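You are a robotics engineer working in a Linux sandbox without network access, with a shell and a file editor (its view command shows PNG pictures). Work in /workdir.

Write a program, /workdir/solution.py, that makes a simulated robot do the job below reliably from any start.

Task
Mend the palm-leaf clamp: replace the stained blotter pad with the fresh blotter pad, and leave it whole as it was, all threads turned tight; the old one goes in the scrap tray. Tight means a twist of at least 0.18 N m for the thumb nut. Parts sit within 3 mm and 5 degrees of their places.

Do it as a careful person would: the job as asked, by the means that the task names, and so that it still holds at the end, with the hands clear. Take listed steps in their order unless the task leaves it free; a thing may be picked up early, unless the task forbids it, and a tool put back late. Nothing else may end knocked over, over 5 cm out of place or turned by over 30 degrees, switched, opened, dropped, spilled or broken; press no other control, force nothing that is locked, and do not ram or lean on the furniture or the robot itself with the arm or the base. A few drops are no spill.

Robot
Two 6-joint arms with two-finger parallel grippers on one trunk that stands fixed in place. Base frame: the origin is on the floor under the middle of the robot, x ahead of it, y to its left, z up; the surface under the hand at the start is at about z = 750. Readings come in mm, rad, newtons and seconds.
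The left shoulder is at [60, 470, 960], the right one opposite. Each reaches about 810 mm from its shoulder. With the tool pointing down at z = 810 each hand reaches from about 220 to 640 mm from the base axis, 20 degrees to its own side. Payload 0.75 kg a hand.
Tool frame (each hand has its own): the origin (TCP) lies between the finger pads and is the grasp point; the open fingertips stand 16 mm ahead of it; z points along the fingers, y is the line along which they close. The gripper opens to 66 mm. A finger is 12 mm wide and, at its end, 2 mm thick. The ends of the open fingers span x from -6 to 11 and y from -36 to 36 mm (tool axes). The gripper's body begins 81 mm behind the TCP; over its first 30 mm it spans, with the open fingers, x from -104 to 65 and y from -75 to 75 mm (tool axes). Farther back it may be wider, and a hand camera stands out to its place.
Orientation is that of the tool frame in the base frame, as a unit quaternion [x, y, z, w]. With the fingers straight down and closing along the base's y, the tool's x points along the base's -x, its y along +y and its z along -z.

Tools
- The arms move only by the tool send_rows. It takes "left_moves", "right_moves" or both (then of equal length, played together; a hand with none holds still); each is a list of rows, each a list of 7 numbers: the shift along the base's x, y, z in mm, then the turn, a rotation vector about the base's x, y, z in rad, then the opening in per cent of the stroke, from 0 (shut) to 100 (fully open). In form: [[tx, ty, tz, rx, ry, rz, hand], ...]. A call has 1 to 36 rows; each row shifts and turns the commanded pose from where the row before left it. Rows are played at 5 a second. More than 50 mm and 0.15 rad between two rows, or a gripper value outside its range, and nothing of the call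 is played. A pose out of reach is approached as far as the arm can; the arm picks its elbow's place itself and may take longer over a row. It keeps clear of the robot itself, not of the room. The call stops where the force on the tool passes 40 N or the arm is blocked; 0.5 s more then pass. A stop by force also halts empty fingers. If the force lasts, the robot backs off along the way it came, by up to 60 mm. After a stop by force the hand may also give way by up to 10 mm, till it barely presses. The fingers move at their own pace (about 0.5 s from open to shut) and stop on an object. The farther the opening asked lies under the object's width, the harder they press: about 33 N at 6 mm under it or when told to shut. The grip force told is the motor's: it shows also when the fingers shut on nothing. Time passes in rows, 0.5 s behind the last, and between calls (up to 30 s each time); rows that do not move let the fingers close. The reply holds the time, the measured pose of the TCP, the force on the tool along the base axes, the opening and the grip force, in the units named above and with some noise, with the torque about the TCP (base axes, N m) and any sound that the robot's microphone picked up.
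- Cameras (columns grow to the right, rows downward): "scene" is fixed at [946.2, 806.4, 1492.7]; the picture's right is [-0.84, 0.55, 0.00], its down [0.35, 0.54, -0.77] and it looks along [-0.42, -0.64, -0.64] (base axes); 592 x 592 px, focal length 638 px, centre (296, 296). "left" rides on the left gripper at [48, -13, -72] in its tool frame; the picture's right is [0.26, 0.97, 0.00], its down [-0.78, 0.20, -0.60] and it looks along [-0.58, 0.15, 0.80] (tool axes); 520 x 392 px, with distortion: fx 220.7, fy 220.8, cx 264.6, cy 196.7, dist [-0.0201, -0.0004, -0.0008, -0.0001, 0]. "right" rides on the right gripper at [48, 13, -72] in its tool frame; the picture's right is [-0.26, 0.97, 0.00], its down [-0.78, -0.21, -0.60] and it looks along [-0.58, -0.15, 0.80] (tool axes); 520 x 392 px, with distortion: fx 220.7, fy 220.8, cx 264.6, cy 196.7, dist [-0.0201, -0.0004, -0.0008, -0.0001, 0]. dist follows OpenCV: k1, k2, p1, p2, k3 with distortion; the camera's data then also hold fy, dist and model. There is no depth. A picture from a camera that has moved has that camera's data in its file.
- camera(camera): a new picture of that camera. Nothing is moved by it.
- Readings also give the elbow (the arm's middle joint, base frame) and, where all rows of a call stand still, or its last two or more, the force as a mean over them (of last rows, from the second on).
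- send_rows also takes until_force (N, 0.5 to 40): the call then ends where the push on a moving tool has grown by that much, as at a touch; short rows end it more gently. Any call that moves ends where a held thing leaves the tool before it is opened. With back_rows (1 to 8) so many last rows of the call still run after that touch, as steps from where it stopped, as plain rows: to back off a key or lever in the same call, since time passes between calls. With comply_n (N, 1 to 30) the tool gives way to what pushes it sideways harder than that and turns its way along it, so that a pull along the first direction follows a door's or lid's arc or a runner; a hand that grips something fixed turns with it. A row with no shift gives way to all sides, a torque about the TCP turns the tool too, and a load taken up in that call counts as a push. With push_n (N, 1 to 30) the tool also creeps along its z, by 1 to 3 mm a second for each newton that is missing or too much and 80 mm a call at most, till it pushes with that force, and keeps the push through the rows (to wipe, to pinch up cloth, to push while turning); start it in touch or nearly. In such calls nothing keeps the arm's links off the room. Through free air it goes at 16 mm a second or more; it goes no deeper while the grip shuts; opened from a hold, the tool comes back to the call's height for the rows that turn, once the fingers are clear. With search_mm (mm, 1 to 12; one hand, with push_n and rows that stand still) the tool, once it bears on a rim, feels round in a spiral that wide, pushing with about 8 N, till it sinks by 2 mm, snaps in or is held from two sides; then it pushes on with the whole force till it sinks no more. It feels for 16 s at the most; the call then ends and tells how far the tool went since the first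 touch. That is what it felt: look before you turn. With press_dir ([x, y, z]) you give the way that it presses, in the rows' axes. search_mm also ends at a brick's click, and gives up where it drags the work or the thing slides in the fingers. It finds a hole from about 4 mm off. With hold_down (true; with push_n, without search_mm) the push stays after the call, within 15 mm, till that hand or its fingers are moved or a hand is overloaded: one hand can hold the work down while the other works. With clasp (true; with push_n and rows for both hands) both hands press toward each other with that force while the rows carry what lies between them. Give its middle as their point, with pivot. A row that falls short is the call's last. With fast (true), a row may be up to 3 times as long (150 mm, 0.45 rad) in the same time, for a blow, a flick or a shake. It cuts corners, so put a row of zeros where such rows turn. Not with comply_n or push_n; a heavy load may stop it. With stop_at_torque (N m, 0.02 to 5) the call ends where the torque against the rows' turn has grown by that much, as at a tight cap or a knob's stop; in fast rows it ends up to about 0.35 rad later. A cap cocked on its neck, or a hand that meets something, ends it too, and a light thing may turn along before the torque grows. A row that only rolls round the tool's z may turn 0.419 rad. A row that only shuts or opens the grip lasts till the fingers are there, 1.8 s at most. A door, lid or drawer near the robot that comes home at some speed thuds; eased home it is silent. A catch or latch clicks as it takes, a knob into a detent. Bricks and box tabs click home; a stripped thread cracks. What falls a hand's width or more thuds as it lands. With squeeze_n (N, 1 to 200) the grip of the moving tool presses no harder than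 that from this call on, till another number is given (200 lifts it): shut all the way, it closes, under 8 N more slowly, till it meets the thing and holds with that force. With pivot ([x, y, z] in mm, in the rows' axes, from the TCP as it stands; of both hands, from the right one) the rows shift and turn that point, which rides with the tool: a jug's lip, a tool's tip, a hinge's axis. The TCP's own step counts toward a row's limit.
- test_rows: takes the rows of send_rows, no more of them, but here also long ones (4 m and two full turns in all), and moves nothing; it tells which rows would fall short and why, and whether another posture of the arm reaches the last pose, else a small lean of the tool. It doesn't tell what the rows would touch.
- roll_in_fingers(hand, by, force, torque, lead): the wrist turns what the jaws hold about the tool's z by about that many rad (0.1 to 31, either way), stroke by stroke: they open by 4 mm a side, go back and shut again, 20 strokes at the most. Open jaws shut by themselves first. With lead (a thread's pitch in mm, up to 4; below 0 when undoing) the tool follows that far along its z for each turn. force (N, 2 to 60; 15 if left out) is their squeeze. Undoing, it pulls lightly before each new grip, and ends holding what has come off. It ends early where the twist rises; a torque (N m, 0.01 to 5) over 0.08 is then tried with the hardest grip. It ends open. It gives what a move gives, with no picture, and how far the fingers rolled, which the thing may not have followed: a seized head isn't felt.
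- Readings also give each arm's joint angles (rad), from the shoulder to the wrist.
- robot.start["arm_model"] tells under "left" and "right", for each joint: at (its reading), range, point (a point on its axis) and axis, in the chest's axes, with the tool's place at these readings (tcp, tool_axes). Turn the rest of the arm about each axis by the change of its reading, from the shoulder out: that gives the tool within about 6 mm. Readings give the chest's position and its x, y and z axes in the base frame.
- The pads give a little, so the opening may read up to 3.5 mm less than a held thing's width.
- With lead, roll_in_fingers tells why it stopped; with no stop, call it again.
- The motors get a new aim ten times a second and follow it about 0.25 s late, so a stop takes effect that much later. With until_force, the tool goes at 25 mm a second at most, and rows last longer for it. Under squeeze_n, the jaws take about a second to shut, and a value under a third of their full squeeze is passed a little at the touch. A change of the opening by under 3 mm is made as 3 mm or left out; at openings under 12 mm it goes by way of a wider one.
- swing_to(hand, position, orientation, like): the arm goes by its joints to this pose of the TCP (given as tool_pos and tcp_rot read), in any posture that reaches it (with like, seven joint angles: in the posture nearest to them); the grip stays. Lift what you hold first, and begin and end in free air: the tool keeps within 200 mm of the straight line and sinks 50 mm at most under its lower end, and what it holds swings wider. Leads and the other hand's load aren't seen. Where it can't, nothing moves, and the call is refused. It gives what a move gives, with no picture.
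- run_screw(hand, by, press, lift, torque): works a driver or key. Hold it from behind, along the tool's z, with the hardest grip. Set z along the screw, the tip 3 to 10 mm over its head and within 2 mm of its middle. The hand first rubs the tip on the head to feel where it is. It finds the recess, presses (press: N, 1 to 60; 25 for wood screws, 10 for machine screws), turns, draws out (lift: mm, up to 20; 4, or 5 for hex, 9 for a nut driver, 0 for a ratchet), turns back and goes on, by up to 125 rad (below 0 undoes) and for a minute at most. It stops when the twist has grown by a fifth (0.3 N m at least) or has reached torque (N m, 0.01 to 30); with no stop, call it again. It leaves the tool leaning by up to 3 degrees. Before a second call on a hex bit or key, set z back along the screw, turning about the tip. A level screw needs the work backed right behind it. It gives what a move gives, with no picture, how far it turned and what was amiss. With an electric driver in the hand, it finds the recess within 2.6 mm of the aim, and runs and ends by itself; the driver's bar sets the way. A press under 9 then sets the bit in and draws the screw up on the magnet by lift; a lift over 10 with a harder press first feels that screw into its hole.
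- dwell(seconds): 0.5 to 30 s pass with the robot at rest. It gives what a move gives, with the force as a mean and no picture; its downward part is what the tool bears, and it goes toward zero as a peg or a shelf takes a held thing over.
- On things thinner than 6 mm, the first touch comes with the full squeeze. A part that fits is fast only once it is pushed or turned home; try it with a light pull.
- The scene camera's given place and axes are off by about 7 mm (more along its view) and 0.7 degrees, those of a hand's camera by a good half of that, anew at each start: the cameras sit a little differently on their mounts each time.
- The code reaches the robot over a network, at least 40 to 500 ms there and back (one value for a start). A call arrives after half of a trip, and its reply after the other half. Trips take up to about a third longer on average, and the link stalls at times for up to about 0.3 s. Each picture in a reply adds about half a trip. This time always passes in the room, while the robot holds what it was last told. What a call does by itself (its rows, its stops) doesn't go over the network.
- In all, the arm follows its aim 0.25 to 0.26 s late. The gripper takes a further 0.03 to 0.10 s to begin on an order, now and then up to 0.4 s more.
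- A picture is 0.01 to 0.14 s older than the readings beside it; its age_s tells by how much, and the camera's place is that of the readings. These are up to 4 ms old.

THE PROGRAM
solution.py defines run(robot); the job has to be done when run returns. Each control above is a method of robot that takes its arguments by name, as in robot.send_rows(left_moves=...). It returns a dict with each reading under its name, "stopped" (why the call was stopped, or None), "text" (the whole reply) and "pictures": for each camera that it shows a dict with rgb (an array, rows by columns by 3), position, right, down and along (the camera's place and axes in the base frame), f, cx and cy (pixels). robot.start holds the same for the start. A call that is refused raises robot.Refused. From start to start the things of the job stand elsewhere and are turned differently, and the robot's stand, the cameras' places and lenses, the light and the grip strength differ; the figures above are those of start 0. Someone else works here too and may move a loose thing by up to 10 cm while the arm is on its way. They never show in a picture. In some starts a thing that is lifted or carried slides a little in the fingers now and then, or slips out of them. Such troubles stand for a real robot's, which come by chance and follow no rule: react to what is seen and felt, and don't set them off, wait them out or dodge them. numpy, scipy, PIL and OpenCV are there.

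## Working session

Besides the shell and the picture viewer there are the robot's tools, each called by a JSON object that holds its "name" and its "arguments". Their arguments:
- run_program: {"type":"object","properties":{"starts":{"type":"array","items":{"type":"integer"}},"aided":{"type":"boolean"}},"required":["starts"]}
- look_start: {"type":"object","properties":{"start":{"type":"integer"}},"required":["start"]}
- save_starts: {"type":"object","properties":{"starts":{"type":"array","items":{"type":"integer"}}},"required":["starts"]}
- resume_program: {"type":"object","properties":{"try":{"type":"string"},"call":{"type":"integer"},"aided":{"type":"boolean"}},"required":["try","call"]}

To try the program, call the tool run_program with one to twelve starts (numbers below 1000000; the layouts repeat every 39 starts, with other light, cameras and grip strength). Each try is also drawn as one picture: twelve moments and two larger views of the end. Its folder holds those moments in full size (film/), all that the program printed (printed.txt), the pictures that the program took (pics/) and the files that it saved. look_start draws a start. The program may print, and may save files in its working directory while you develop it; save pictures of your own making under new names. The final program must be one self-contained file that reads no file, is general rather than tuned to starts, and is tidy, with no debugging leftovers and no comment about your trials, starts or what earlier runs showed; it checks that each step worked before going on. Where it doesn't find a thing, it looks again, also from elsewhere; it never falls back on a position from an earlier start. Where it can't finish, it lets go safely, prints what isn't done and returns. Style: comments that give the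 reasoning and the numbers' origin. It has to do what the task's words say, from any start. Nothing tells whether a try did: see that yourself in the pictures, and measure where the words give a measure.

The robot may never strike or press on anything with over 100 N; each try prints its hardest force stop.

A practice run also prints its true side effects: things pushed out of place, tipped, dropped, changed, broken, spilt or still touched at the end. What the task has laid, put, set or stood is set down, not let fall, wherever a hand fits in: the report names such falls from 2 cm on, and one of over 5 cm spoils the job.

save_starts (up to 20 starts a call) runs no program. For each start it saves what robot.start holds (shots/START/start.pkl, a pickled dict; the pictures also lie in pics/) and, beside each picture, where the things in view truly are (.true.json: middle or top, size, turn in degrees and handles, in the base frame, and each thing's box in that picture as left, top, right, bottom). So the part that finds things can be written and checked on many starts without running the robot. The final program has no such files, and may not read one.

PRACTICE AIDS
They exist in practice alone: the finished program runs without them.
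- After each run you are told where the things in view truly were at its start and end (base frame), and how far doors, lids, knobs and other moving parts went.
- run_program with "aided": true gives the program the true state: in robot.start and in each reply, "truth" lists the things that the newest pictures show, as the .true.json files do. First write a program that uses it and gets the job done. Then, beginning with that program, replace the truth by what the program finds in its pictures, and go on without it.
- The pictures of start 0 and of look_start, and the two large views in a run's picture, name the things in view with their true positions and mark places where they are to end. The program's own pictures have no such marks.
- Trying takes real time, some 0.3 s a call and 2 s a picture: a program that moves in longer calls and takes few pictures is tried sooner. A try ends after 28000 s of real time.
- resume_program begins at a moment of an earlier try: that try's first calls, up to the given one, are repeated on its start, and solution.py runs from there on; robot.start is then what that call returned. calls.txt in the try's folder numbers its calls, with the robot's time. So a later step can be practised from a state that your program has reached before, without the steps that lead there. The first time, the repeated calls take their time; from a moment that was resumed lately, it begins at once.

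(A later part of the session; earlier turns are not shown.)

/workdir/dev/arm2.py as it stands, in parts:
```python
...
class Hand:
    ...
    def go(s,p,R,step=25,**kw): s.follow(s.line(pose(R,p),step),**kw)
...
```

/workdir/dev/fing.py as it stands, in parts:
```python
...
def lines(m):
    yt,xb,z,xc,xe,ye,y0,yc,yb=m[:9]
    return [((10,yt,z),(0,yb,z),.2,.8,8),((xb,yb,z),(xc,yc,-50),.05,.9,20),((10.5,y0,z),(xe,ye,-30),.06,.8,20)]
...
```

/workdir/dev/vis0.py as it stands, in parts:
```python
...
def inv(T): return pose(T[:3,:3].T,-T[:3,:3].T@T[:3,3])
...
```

```bash
cd /workdir; cat > dev/p1_geo.py <<'E'
"""Mend the palm-leaf clamp: swap its stained blotter pad for the fresh one.

The two thumb nuts come off, the plates above the stained pad go onto a pile, the
stained pad goes into the scrap tray, and the clamp is built up again round the
fresh pad.  What only the other arm can reach is passed on by way of the table.

Two things make this hard.  The hand is not where the motors say, so every grip
and every fit is aimed with the hand's own camera, by fitting the known shape of
the thing to the edges in the picture.  And the joints are soft and sticky, so the
commands are led by a model of sag and friction that is learnt as the arm moves.

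Lengths are in mm and angles in rad; poses are 4 x 4 matrices in the base frame.
"""
import cv2
import numpy as np
from scipy.spatial.transform import Rotation

TABLE = 750.0

# The clamp: a bed with two posts, on which plates with two holes are stacked.
LENGTH = 250.0              # of every plate
BED = (290.0, 70.0, 15.0)
POST_AT = 65.0              # posts and holes lie this far either side of the middle
POST_TOP = 93.0             # over the table
POST_RADIUS, HOLE_RADIUS = 3.5, 4.2
NUT_RADIUS, NUT_HEIGHT, BORE_RADIUS = 13.8, 16.0, 2.8
PITCH = 1.0                 # of the thread
THREAD_TURNS = 5.5          # from tight to free
TRAY = (290.0, 100.0, 22.0)
TRAY_FLOOR = 4.0

# The hand and the arm.
STROKE = 66.0               # the gripper's full opening
TIP = 16.6                  # the fingertips stand this far ahead of the TCP
WRIST = 199.7               # from the wrist's centre to the TCP
FULL_REACH = 596.0          # shoulder to wrist; at 606 the elbow is straight
EASY_REACH = 578.0          # beyond this the nearly straight arm is hard to steer
UP = np.array([0.0, 0.0, 1.0])


class Mishap(Exception):
    """A step went wrong in a way that is worth another go."""


class Failure(Exception):
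    """The job can't be finished."""


# ---------------------------------------------------------------- geometry

def rot(vector):
    return cv2.Rodrigues(np.array(vector, float))[0]


def rotvec(R):
    return Rotation.from_matrix(R).as_rotvec()


def pose(R=np.eye(3), p=(0, 0, 0)):
    T = np.eye(4)
    T[:3, :3], T[:3, 3] = R, p
    return T


def inverse(T):
    return pose(T[:3, :3].T, -T[:3, :3].T @ T[:3, 3])


def apply(T, points):
    return np.asarray(points, float) @ T[:3, :3].T + T[:3, 3]


def twist(x):
    return pose(rot(x[3:]), x[:3])


def untwist(T):
    return np.r_[T[:3, 3], rotvec(T[:3, :3])]


def flat(x, y, z, yaw):
    return pose(rot(yaw * UP), (x, y, z))


def yaw_of(T):
    return np.arctan2(T[1, 0], T[0, 0])


def raised(T, height):
    return pose(p=height * UP) @ T


def between(A, B, share):
    turn = rotvec(B[:3, :3] @ A[:3, :3].T)
    return pose(rot(share * turn) @ A[:3, :3], A[:3, 3] + share * (B[:3, 3] - A[:3, 3]))


def apart(A, B):
    """Distance and angle between two poses."""
    return np.linalg.norm(A[:3, 3] - B[:3, 3]), np.linalg.norm(rotvec(A[:3, :3].T @ B[:3, :3]))


def hand_pose(point, heading, lean=0.0, ahead=0.0):
    """The hand pointing down, its camera looking toward heading and its fingers leaning that
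    way.  They close level, across the heading; point lies on their axis, ahead of the TCP."""
    R = rot(heading * UP) @ np.diag([-1.0, 1.0, -1.0]) @ rot([0, -lean, 0])
    return pose(R, point - ahead * R[:, 2])


def ramp(x, zero, one):
    return np.clip((x - zero) / (one - zero), 0, 1)

E
cat > dev/p2_vis.py <<'E'

# ---------------------------------------------------------------- shapes

class Shape:
    """Points along a thing's edges with their directions, and the boxes that can hide them.
    The origin is the middle of the underside, and x runs along the thing."""

    def __init__(self):
        self.lines, self.boxes = [], []

    def line(self, a, b, weight=1.0, spacing=4.0):
        a, b = np.array(a, float), np.array(b, float)
        length = np.linalg.norm(b - a)
        along = (b - a) / length
        steps = np.linspace(3, length - 3, max(2, int(length / spacing)))[:, None]    # corners are blurred
        self.lines.append((a + steps * along, np.tile(along, (len(steps), 1)), weight))

    def circle(self, centre, radius, count, weight=1.0):
        angle = np.arange(count) * 2 * np.pi / count
        cos, sin, zero = np.cos(angle), np.sin(angle), np.zeros(count)
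        self.lines.append((centre + radius * np.c_[cos, sin, zero], np.c_[-sin, cos, zero], weight))

    def rectangle(self, length, width, z, weight=1.0):
        corners = np.array([(-1, -1), (1, -1), (1, 1), (-1, 1), (-1, -1)]) * (length / 2, width / 2)
        for k in range(4):
            self.line((*corners[k], z), (*corners[k + 1], z), weight, 2.5 if k % 2 else 5.0)

    def box(self, length, width, low, high, x=0.0):
        self.boxes.append((np.array([x - length / 2, -width / 2, low]), np.array([x + length / 2, width / 2, high])))

    def seen_from(self, eye):
        """Points, directions, weights and line numbers of what the boxes don't hide."""
        points, along = (np.vstack([line[k] for line in self.lines]) for k in (0, 1))
        number = np.concatenate([[k] * len(line[0]) for k, line in enumerate(self.lines)])
        weight = np.array([line[2] for line in self.lines])[number]
        ray = eye - points
        ray[np.abs(ray) < 1e-9] = 1e-9
        seen = np.ones(len(points), bool)
        for low, high in self.boxes:
            a, b = (low + 0.05 - points) / ray, (high - 0.05 - points) / ray
            enter, leave = np.minimum(a, b).max(1), np.maximum(a, b).min(1)
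            seen &= (leave <= np.maximum(enter, 0)) | (enter >= 1)
        return points[seen], along[seen], weight[seen], number[seen]


class Thing:
    """A box-shaped thing that is told from the others by its colour."""

    def __init__(self, name, colour, length, width, height):
        self.name, self.colour = name, colour
        self.length, self.width, self.height = length, width, height
        self.pose = None        # where it was last seen
        self.rest = TABLE       # the height of what it lies on

    def face(self):
        """Colour, length, width, foot and top of the part that it is found by."""
        return self.colour, self.length, self.width, 0.0, self.height

    def outline(self, eye):
        """The border of that part's colour, anticlockwise: a side that faces the eye ends at its foot."""
        _, length, width, foot, top = self.face()
        shape = Shape()
        corners = np.array([(-1, -1), (1, -1), (1, 1), (-1, 1), (-1, -1)]) * (length / 2, width / 2)
        for a, b in zip(corners, corners[1:]):
            middle = (a + b) / 2
            z = foot if (eye[:2] - middle) @ middle > 0 else top
            shape.line((*a, z), (*b, z), spacing=3.0 if a[0] == b[0] else 6.0)
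        return shape

    def shape(self, eye):
        shape = Shape()
        shape.rectangle(self.length, self.width, self.height)
        shape.rectangle(self.length, self.width, 0.0, 0.3)     # the foot is soft with shadow
        shape.box(self.length, self.width, 0.0, self.height)
        return shape

    def corners(self):
        return np.array([(x * self.length / 2, y * self.width / 2, z * self.height)
                         for x in (-1, 1) for y in (-1, 1) for z in (0, 1)])


class Plate(Thing):
    def __init__(self, name, colour, width, height):
        super().__init__(name, colour, LENGTH, width, height)

    def shape(self, eye):
        shape = super().shape(eye)
        for x in (-POST_AT, POST_AT):
            shape.circle((x, 0, self.height), HOLE_RADIUS, 12)
        return shape


class Nut(Thing):
    def __init__(self, name, post):
        super().__init__(name, "yellow", 2 * NUT_RADIUS, 2 * NUT_RADIUS, NUT_HEIGHT)
        self.post = post        # where its post stands along the clamp

    def outline(self, eye):
        shape = Shape()
        shape.circle((0, 0, NUT_HEIGHT), NUT_RADIUS, 48)        # only the top is yellow; the rim mirrors
        return shape

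    def shape(self, eye):
        shape = self.outline(eye)
        shape.circle((0, 0, NUT_HEIGHT), BORE_RADIUS, 12)
        return shape


class Clamp(Thing):
    def __init__(self, plates, nuts):
        super().__init__("clamp", None, BED[0], BED[1], POST_TOP + NUT_HEIGHT)
        self.plates, self.nuts = plates, nuts       # what is on it now, from the bed up

    def top(self):
        return BED[2] + sum(plate.height for plate in self.plates)

    def face(self):
        plate = self.plates[-1]
        return plate.colour, LENGTH, plate.width, self.top() - plate.height, self.top()

    def shape(self, eye):
        # The plates have play on the posts, so their edges count for less than the bed's.
        shape = Shape()
        shape.rectangle(BED[0], BED[1], BED[2])
        shape.rectangle(BED[0], BED[1], 0.0, 0.3)
        shape.box(BED[0], BED[1], 0.0, BED[2])
        z = BED[2]
        for plate in self.plates:
            if z == BED[2] or plate.width > self.plates[0].width:
                shape.rectangle(LENGTH, plate.width, z, 0.5)
            shape.rectangle(LENGTH, plate.width, z + plate.height, 0.5)
            shape.box(LENGTH, plate.width, z, z + plate.height)
            z += plate.height
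        for nut in self.nuts:
            shape.box(nut.length, nut.width, z, z + NUT_HEIGHT + THREAD_TURNS * PITCH, nut.post)
        for x in (-POST_AT, POST_AT):
            if POST_TOP - z > 10:       # a post shows as two lines that lie across the view of it
                across = np.cross(UP, eye - (x, 0, 0))
                for side in POST_RADIUS * np.outer((-1, 1), across / np.linalg.norm(across)):
                    shape.line(side + (x, 0, z), side + (x, 0, POST_TOP), spacing=3.0)
        return shape


# ---------------------------------------------------------------- pictures

# Colours are told by the logarithms r = ln(R / G), b = ln(B / G) and v = mean ln(RGB), of
# which r and b barely change with the light.  Each limit lies between the colour's own
# values and those of the wooden table (r = 0.21, b = -0.18, v = 4.8).
COLOURS = {
    "red": lambda r, b, v: ramp(r + b, 0.1, 0.3) * ramp(r, 0.1, 0.2),
    "white": lambda r, b, v: ramp(b - r, -0.22, -0.1) * ramp(b - r, 0.35, 0.2) * ramp(v, 4.5, 4.9),
    "blue": lambda r, b, v: ramp(b - r, 0.15, 0.35) * ramp(v, 3.4, 3.8),
    "yellow": lambda r, b, v: ramp(-b - r, 0.12, 0.28) * ramp(v, 3.6, 4.0),
    "green": lambda r, b, v: ramp(r, 0.08, -0.02) * ramp(b, 0.05, -0.05) * ramp(v, 4.9, 4.6),
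    "brown": lambda r, b, v: ramp(r - b, 0.3, 0.5) * ramp(v, 4.7, 4.4),
    "wood": lambda r, b, v: ramp(r - b, 0.14, 0.24) * ramp(np.abs(r + b), 0.25, 0.15) * ramp(v, 3.7, 4.0),
}

# One finger in the tool frame, with y counted from its inner face: the three edges that the
# hand's camera sees (tip, back and outer) and the corners of all that it hides.
FINGER_EDGES = [((7.0, 0, TIP), (0.4, 0, TIP), 8),
                ((-1.9, 0.33, 13.3), (-22.6, 5.94, -43.3), 20),
                ((9.46, 3.43, 13.8), (16.42, 18.16, -20.7), 20)]
FINGER_HULL = np.array([(8.9, 0, TIP), (-0.7, 0, TIP), (-25, 6.6, -50), (-40, 10, -70), (-40, 60, -70),
                        (25, 60, -40), (22, 22, -22), (18.3, 22.1, -25), (8.9, 2.2, TIP)])


class View:
    """One picture of a hand's camera.  Points are given in the camera's frame."""

    def __init__(self, picture, joints, gap):
        self.joints, self.gap = joints, gap
        self.rgb = picture["rgb"].astype("f4")
        self.focus = np.array([picture["f"], picture.get("fy", picture["f"])])
        self.centre = np.array([picture["cx"], picture["cy"]])
        self.lens = picture.get("dist", np.zeros(5))
        log = np.log(cv2.GaussianBlur(self.rgb, (0, 0), 0.8) + 10)
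        self.logs = log[..., 0] - log[..., 1], log[..., 2] - log[..., 1], log.mean(2)
        self.clear = np.pad(np.ones(np.subtract(log.shape[:2], 6), "u1"), 3)

    def colour(self, name):
        return COLOURS[name](*self.logs).astype("f4")

    def project(self, points):
        x, y = np.moveaxis(points[..., :2] / np.maximum(points[..., 2:], 1e-3), -1, 0)
        k1, k2, p1, p2, _ = self.lens
        r2 = np.minimum(x * x + y * y, 4)       # the lens model folds back far outside the picture
        gain = 1 + k1 * r2 + k2 * r2 * r2
        bent = np.stack([x * gain + 2 * p1 * x * y + p2 * (r2 + 2 * x * x),
                         y * gain + 2 * p2 * x * y + p1 * (r2 + 2 * y * y)], -1)
        return np.clip(bent * self.focus + self.centre, -3000, 3000)

    def cover(self, points):
        """Leave out the part of the picture that these points span."""
        hull = cv2.convexHull(self.project(points[points[:, 2] > 2]).round().astype("i4"))
        cv2.fillConvexPoly(self.clear, hull, 0)
        cv2.polylines(self.clear, [hull], True, 0, 7)

    def sample(self, image, pixels, how=cv2.INTER_LINEAR):
        grid = pixels.reshape(len(pixels), -1, 2).astype("f4")
        values = cv2.remap(image, grid, None, how, borderMode=cv2.BORDER_REPLICATE)
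        return values.reshape(pixels.shape[:-1] + image.shape[2:])

    def shows(self, points):
        return (points[..., 2] > 15) & (self.sample(self.clear, self.project(points), cv2.INTER_NEAREST) > 0)

    def from_above(self, colour, camera, xs, ys, z):
        """A map of the level plane at z: +1 where it has the colour, -1 where not, 0 where unseen."""
        x, y = np.meshgrid(xs, ys)
        points = apply(inverse(camera), np.dstack([x, y, np.full_like(x, z)]))
        return (2 * self.sample(self.colour(colour), self.project(points)) - 1) * self.shows(points)

    def edges(self, image, pixels, normals, reach, falling):
        """Offset along each normal, to a fraction of a pixel, and strength of the best edge near by."""
        steps = np.arange(-reach - 1.5, reach + 1.51, 0.5)
        sideways = np.array([-1, 0, 1.0])[:, None] * (normals[:, ::-1] * (-1, 1))[:, None, None]
        grid = pixels[:, None, None] + steps[:, None, None] * normals[:, None, None] + sideways
        profile = self.sample(image, grid, cv2.INTER_CUBIC).mean(2)
        slope = (profile[:, :-4] - profile[:, 4:]) / 2
        slope = np.maximum(slope, 0) if falling else np.linalg.norm(slope, axis=2)
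        before, here, after, steps = slope[:, :-2], slope[:, 1:-1], slope[:, 2:], steps[3:-3]
        peaks = here * ((here >= before) & (here >= after))
        best = np.argmax(peaks * (1 - 0.5 * (steps / reach) ** 2), 1)
        rows = np.arange(len(best))
        a, b, c = before[rows, best], here[rows, best], after[rows, best]
        return steps[best] + 0.25 * np.clip((a - c) / np.minimum(a - 2 * b + c, -1e-6), -1, 1), peaks[rows, best]


def fit(view, shape_from, place, x, prior, image, reaches, falling=False):
    """Move the numbers x until the shape, put into the camera's frame by place(x), lies on the
    picture's edges.  prior is the inverse covariance of x about zero.  With falling, only edges
    count where the image drops toward the outside.  Gives x, its inverse covariance, and the
    number and the share of the shape's points that met an edge."""
    information, met, share = prior, 0, 0.0
    for reach in reaches:
        T = place(x)
        eye = inverse(T)[:3, 3]
        points, along, weight, number = shape_from(eye).seen_from(eye)
        seen = view.shows(apply(T, points))
        if seen.sum() < 12:
            return x, prior, 0, 0.0
        points, along, weight, number = points[seen], along[seen], weight[seen], number[seen]
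        pixels = view.project(apply(T, points))
        tangents = view.project(apply(T, points + 0.1 * along)) - pixels
        normals = tangents[:, ::-1] * (-1, 1) / (np.linalg.norm(tangents, axis=1)[:, None] + 1e-12)
        # Two lines under 3 pixels apart blur into each other.
        pairs = np.abs(pixels[:, None] - pixels).sum(2) + 1e3 * (number[:, None] == number)
        weight = weight * np.where(pairs.min(1) < 3, 0.1, 1.0)
        offset, strength = view.edges(image, pixels, normals, reach, falling)
        sharp = np.clip(strength / (0.2 if falling else 12.0), 0, 1) ** 2
        found = pixels + offset[:, None] * normals

        def misses(x):
            return ((view.project(apply(place(x), points)) - found) * normals).sum(1)

        miss = misses(x)
        J = np.array([(misses(x + 1e-5 * unit) - miss) / 1e-5 for unit in np.eye(len(x))]).T
        for scale in (0.6, 0.4, 0.3, 0.25):     # stray edges are weighed down step by step
            w = weight * sharp / (1 + (miss / (scale * reach)) ** 2) ** 2
            information = J.T @ (J * w[:, None]) + prior
            step = -np.linalg.solve(information, J.T @ (w * miss) + prior @ x)
            x, miss = x + step, miss + J @ step
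        good = (np.abs(miss) < (2.0 if falling else 1.0)) & (sharp > 0.1)
        met, share = good.sum(), weight[good].sum() / weight.sum()
    return x, information, met, share


def match(view, thing, place, x, prior):
    """Fit first to the border of the thing's colour, which can't be mistaken from far off,
    then to all its edges, which are exact but lie close together."""
    colour = cv2.GaussianBlur(view.colour(thing.face()[0]), (0, 0), 0.7)
    x, _, _, border = fit(view, thing.outline, place, x, prior / 4, colour, (24, 12, 6, 4), True)
    x, information, met, share = fit(view, thing.shape, place, x, prior, view.rgb, (4, 3, 2, 2))
    return x, information, met, min(share, border + 0.2)


def candidates(view, camera, thing, around, radius, yaws):
    """The three likeliest poses within the radius where a patch of the thing's colour and size lies flat."""
    colour, length, width, _, top = thing.face()
    cell = 1.0 if length < 50 else 2.0
    half = int((length / 2 + 14) / cell)
    steps = cell * np.arange(-half - int(radius / cell), half + int(radius / cell) + 1)
    seen = view.from_above(colour, camera, around[0] + steps, around[1] + steps, thing.rest + top).astype("f4")
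    x, y = np.meshgrid(*[cell * np.arange(-half, half + 1)] * 2)
    inner = steps[half:-half]
    scores = []
    for yaw in yaws:
        along, across = x * np.cos(yaw) + y * np.sin(yaw), y * np.cos(yaw) - x * np.sin(yaw)
        beyond = np.maximum(np.abs(along) - length / 2, np.abs(across) - width / 2)
        if isinstance(thing, Nut):
            beyond = np.hypot(x, y) - NUT_RADIUS
        inside, border = beyond < 0, (beyond > 2) & (beyond < 10)
        # A perfect patch scores 1.6; a wide sheet of the same colour only 0.4.
        pattern = (inside / inside.sum() - 0.6 * border / border.sum()).astype("f4")
        scores.append(cv2.matchTemplate(seen, pattern, cv2.TM_CCORR))
    score = np.max(scores, 0) - 0.05 * np.hypot(*np.meshgrid(inner, inner)) / radius
    poses = []
    for _ in range(3):
        row, column = np.unravel_index(score.argmax(), score.shape)
        if score[row, column] < 0.3:
            break
        yaw = yaws[np.argmax([layer[row, column] for layer in scores])]
        poses.append(flat(around[0] + inner[column], around[1] + inner[row], thing.rest, yaw))
        score[np.hypot(*np.meshgrid(inner - inner[column], inner - inner[row])) < 0.3 * length + 15] = 0
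    return poses


def find_mount(views, nominal):
    """The camera's true pose in the tool frame, from where the black fingers stand in its pictures."""
    def mount(x):
        return pose(p=x[:3]) @ nominal @ pose(rot(x[3:]))

    prior = np.diag(1 / np.repeat([3.5, 0.004], 3) ** 2)      # how far the mounts are said to be off
    x = np.zeros(6)
    for reach in (24, 18, 12, 6, 3, 2.5):
        sightings, T = [], inverse(mount(x))
        for view in views:
            grey = view.rgb.mean(2)
            # From far off the logarithm favours the step out of black over brighter edges behind.
            image, least = (np.log(grey + 40), 0.05) if reach > 3 else (grey, 5.0)
            for side in (-1, 1):
                inside = view.project(apply(T, (2, side * (view.gap / 2 + 5), -10)))
                for a, b, count in FINGER_EDGES:
                    points = (np.linspace(a, b, count) + (0, view.gap / 2, 0)) * (1, side, 1)
                    pixels = view.project(apply(T, points))
                    normals = np.gradient(pixels, axis=0)[:, ::-1] * (-1, 1)
                    normals *= (np.sign(((inside - pixels) * normals).sum(1)) / np.linalg.norm(normals, axis=1))[:, None]
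                    offset, strength = view.edges(image, pixels, normals, reach, True)
                    keep = strength > least
                    sightings.append((points[keep], (pixels + offset[:, None] * normals)[keep], normals[keep]))
        points, found, normals = (np.vstack(part) for part in zip(*sightings))

        def misses(x):
            return ((views[0].project(apply(inverse(mount(x)), points)) - found) * normals).sum(1)

        for _ in range(4):
            miss = misses(x)
            J = np.array([(misses(x + 1e-5 * unit) - miss) / 1e-5 for unit in np.eye(6)]).T
            w = 4 / (1 + (6 * miss / reach) ** 2)
            x = x - np.linalg.solve(J.T @ (J * w[:, None]) + prior, J.T @ (w * miss) + prior @ x)
    return mount(x)

E
cat > dev/p3_arm.py <<'E'

# ---------------------------------------------------------------- one arm

JOINTS = [0, 1, 3, 4, 5, 6]     # the third joint in the readings never moves
# What a joint lags behind its command: by gravity, and by friction against its motion.
SAG = np.array([0.0, 0.016, 0.006, 0.002, 0.002, -0.005])
FRICTION = np.array([0.002, 0.013, 0.007, 0.0035, 0.005, 0.003])


def camera_pose(picture):
    axes = np.array([picture["right"], picture["down"], picture["along"]]).T
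    return pose(Rotation.from_matrix(axes).as_matrix(), picture["position"])


class Arm:
    """Poses given to and by an arm are true ones: its readings, put right by what its camera saw."""

    def __init__(self, robot, name):
        self.robot, self.name = robot, name
        self.side = 1 if name == "left" else -1
        self.heading = -self.side * np.pi / 2       # its camera looks toward the other arm
        self.reply = start = robot.start
        model, chest = start["arm_model"][name], np.array(start["chest position"])
        axes = np.array(model["axis"])[JOINTS]
        self.axes = axes / np.linalg.norm(axes, axis=1)[:, None]
        self.points = np.array(model["point"])[JOINTS] + chest
        self.zero = np.array(model["at"])[JOINTS]
        self.home = pose(Rotation.from_matrix(np.array(model["tool_axes"]).T).as_matrix(), model["tcp"] + chest)
        self.shoulder = self.points[1]
        self.given_mount = self.mount = inverse(self.home) @ camera_pose(start["pictures"][name])
        self.error = np.zeros(6)                    # true joint angles less the read ones
        self.doubt = np.eye(6) * 0.04 ** 2          # their covariance, with that of self.watched if any
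        self.watched = None
        self.looked_from = self.home
        self.sag = SAG.copy()
        self.drag = np.zeros(6)                     # which way each joint last moved, -1 to 1
        self.command = self.home
        self.adrift = True                          # self.command is only roughly known
        self.opening = STROKE
        self.held, self.hold = None, None           # the thing in the fingers and its pose in the tool frame

    # ---- kinematics

    def forward(self, joints, jacobian=False):
        T, axes, points = np.eye(4), [], []
        for axis, point, angle in zip(self.axes, self.points, joints - self.zero):
            axes.append(T[:3, :3] @ axis)
            points.append(apply(T, point))
            R = rot(axis * angle)
            T = T @ pose(R, point - R @ point)
        T = T @ self.home
        if jacobian:
            return T, np.vstack([np.cross(axes, T[:3, 3] - np.array(points)).T, np.array(axes).T])
        return T

    def stretch(self, T):
        return np.linalg.norm(T[:3, 3] - WRIST * T[:3, 2] - self.shoulder)

    def solve(self, T, joints, limit=FULL_REACH):
        """Joint angles near the given ones for the pose, which is drawn in if it lies too far out."""
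        arm = T[:3, 3] - WRIST * T[:3, 2] - self.shoulder
        T = pose(p=arm * min(0.0, limit / np.linalg.norm(arm) - 1)) @ T
        for _ in range(40):
            now, J = self.forward(joints, True)
            step = np.linalg.solve(J, np.r_[T[:3, 3] - now[:3, 3], rotvec(T[:3, :3] @ now[:3, :3].T)])
            size = np.abs(step).max()
            joints = joints + step * min(1.0, 0.3 / (size + 1e-12))
            if size < 1e-5:
                break
        return joints

    def reading(self):
        return pose(Rotation.from_quat(self.reply[self.name + "_tcp_rot"]).as_matrix(), self.reply[self.name + "_tool_pos"])

    def read_joints(self, T=None):
        """The joint readings are rounded to 0.6 mm at the hand, so they are refined from the pose."""
        rounded = np.array(self.reply[self.name + "_joint angles"])[JOINTS]
        return self.solve(self.reading() if T is None else T, rounded, np.inf)

    def joints(self):
        return self.read_joints() + self.error

    def tool(self):
        return self.forward(self.joints())

    def gap(self):
        return self.reply[self.name + "_finger_gap"]

    def leaning(self, point, heading, ahead, most=0.7, reach=EASY_REACH):
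        """The most upright hand pose at the point that is in easy reach, or None."""
        for lean in np.arange(0, most + 1e-6, 0.002):
            T = hand_pose(point, heading, lean, ahead)
            if self.stretch(T) <= reach:
                return T
        return None

    # ---- motion

    def send(self, poses, may_stop=False, **options):
        """Play commanded poses, one row each unless a row would be too long.  Tells whether it was stopped."""
        rows = []
        for T in poses:
            shift, turn = T[:3, 3] - self.command[:3, 3], rotvec(T[:3, :3] @ self.command[:3, :3].T)
            rolls = np.linalg.norm(shift) < 0.01 and np.linalg.norm(np.cross(turn, T[:3, 2])) < 1e-4
            count = int(max(np.linalg.norm(shift) / 48, np.linalg.norm(turn) / (0.41 if rolls else 0.145))) + 1
            rows += [[*(shift / count).tolist(), *(turn / count).tolist(), 100 * self.opening / STROKE]] * count
            self.command = T
        for first in range(0, len(rows), 36):
            self.reply = self.robot.send_rows(**{self.name + "_moves": rows[first:first + 36]}, **options)
            if self.reply["stopped"]:
                self.command, self.adrift = self.reading(), True
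                if not may_stop:
                    raise Mishap(f"the {self.name} arm was stopped: {self.reply['stopped']}")
                return True
        return False

    def follow(self, path, learn=1.0, **options):
        """Go through true joint angles.  Each command leads its joint by the sag and the friction;
        in free air (learn) what is left over at the end corrects the sag."""
        last, run, poses = self.joints(), np.zeros(6), []
        for joints in path:
            step, last = joints - last, joints
            run = np.where(step * run >= 0, run + step, step)
            self.drag = np.clip(self.drag + step / 0.002, -1, 1)
            poses.append(self.forward(joints - self.error - self.sag + FRICTION * self.drag))
        stopped = self.send(poses, **options)
        if not stopped:     # a joint that went under 0.009 rad one way may still be stuck
            self.sag += learn * np.clip(self.joints() - last, -0.015, 0.015) * (np.abs(run) > 0.009)
        return stopped

    def path(self, poses, step, joints=None):
        """Joint angles along straight lines through the poses."""
        joints = self.joints() if joints is None else joints
        path, A = [], self.forward(joints)
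        for B in poses:
            distance, angle = apart(A, B)
            count = int(max(distance / step, angle / 0.125)) + 1
            for k in range(1, count + 1):
                joints = self.solve(between(A, B, k / count), joints)
                path.append(joints)
            A = B
        return path

    def move(self, *poses, step=30.0, **options):
        return self.follow(self.path(poses, step), **options)

    def rise(self, height, step=5.0):
        self.move(raised(self.tool(), height), step=step, learn=0.0)

    def come_down(self, T, further=0.0):
        """Back off upward, come down to the pose and go further down without a halt.  Every joint
        arrives from the same side each time, so the miss repeats and can be learnt away."""
        joints = self.solve(T, self.joints())
        rate = np.linalg.solve(self.forward(joints, True)[1], [0, 0, -1.0, 0, 0, 0])
        way = np.where(np.abs(rate) > 4e-4, np.sign(rate), 1.0)
        back = way * np.maximum(12 * np.abs(rate), [0.008, 0.014, 0.014, 0.012, 0.012, 0.012])
        path = [joints - share * back for share in (1.3, 1.3, 1.3, 1.0, 0.7, 0.45, 0.2, 0.0)]
        if further:
            path += self.path([raised(T, -further)], 3.0, joints)
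        self.follow(path, learn=0.0 if further else 0.7)
        return self.tool()[:3, 3] - raised(T, -further)[:3, 3]

    def aim(self, T, within):
        """Come down to the pose until the arm hits it."""
        for _ in range(6):
            miss = self.come_down(T)
            if np.hypot(*miss[:2]) < within and abs(miss[2]) < 1.5:
                break

    def relax(self):
        """Take the lead for friction out of the command, or the joints creep on."""
        self.drag *= 0.3
        self.send([self.forward(self.read_joints() - self.sag + FRICTION * self.drag)])

    def swing(self, T):
        """Only a swing, which needs free air, sets the commanded pose to a known one."""
        T = self.forward(self.solve(T, self.joints()) - self.error - self.sag)
        self.reply = self.robot.swing_to(hand=self.name, position=T[:3, 3].tolist(),
                                         orientation=Rotation.from_matrix(T[:3, :3]).as_quat().tolist())
        self.command, self.adrift = T, False

    def fingers(self, opening):
        self.opening = float(np.clip(opening, 0, STROKE))
        self.send([self.command])

    def grip(self, thing):
        """Shut on the thing with the full force, which comes 6 mm under its width."""
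        self.fingers(thing.width - 11)
        if not self.grips(thing):
            raise Mishap(f"the fingers shut to {self.gap():.1f} mm instead of on the {thing.name}")

    def grips(self, thing):
        return thing.width - 4.5 < self.gap() < thing.width + 2     # the pads give up to 3.5 mm

    # ---- sight

    def view(self, picture=None):
        picture = picture or self.robot.camera(camera=self.name)["pictures"][self.name]
        view = View(picture, self.read_joints(camera_pose(picture) @ inverse(self.given_mount)), self.gap())
        for side in (-1, 1):
            view.cover(apply(inverse(self.mount), (FINGER_HULL + (0, view.gap / 2, 0)) * (1, side, 1)))
        return view

    def camera(self, view):
        return self.forward(view.joints + self.error) @ self.mount

    def locate(self, thing, radius=15.0, turned=0.12, still=False, view=None, around=None):
        """Look for the thing within the radius of where it was.  That it lies flat at a known
        height also tells how the hand truly stands, and if it has lain still since this arm
        last saw it, so does its shift in the picture: a Kalman filter on joint errors and pose."""
        view = view or self.view()
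        if self.held:
            corners = self.held.corners()
            view.cover(apply(inverse(self.mount) @ self.hold, np.linspace(corners[:4], corners[4:], 30).reshape(-1, 3)))
        here = self.forward(view.joints)
        distance, angle = apart(here, self.looked_from)
        # The errors change with the posture, by about 0.001 rad over 100 mm or a quarter turn.
        doubt = np.zeros((12, 12))
        doubt[:6, :6] = self.doubt[:6, :6]
        doubt[6:, 6:] = np.diag([20, 20, 4.0 if isinstance(thing, Nut) else 0.1, 0.001, 0.001, 0.2]) ** 2
        still = still and self.watched is thing
        if still:
            doubt = self.doubt.copy()
        doubt[:6, :6] += np.eye(6) * 0.001 ** 2 * (0.2 + distance / 100 + angle / 1.5)
        yaw = np.pi / 2 if thing.pose is None else yaw_of(thing.pose)
        count = 0 if isinstance(thing, Nut) else int(turned / 0.06)
        around = thing.pose[:2, 3] if around is None else around
        for guess in candidates(view, self.camera(view), thing, around, radius, yaw + 0.06 * np.arange(-count, count + 1)):
            origin = thing.pose if still else guess

            def place(x):
                return inverse(self.forward(view.joints + self.error + x[:6]) @ self.mount) @ origin @ twist(x[6:])

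            x = np.r_[np.zeros(6), untwist(inverse(origin) @ guess)]
            x, information, met, share = match(view, thing, place, x, np.linalg.inv(doubt))
            if share > 0.55 and met >= 25:
                T = origin @ twist(x[6:])
                thing.pose = flat(T[0, 3], T[1, 3], T[2, 3], yaw_of(T))
                self.error = self.error + x[:6]
                self.doubt, self.watched, self.looked_from = np.linalg.inv(information), thing, here
                return True
        return False

    def check_hold(self):
        """See how the held thing sits in the fingers; it may slide in them, and pitch about the pads."""
        thing = self.held
        if not self.grips(thing):
            raise Mishap(f"the {thing.name} has left the fingers")
        spread = [6, 6, 2, 0.02, 0.02, 0.001] if isinstance(thing, Nut) else [10, 1.5, 3, 0.02, 0.08, 0.015]
        x, _, met, share = match(self.view(), thing, lambda x: inverse(self.mount) @ self.hold @ twist(x),
                                 np.zeros(6), np.diag(1 / np.array(spread) ** 2))
        if share < 0.5 or met < 20:
            raise Mishap(f"the {thing.name} isn't seen in the fingers")
        self.hold = self.hold @ twist(x)

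    def held_pose(self):
        return self.tool() @ self.hold

E
```

```text
(no output)
```

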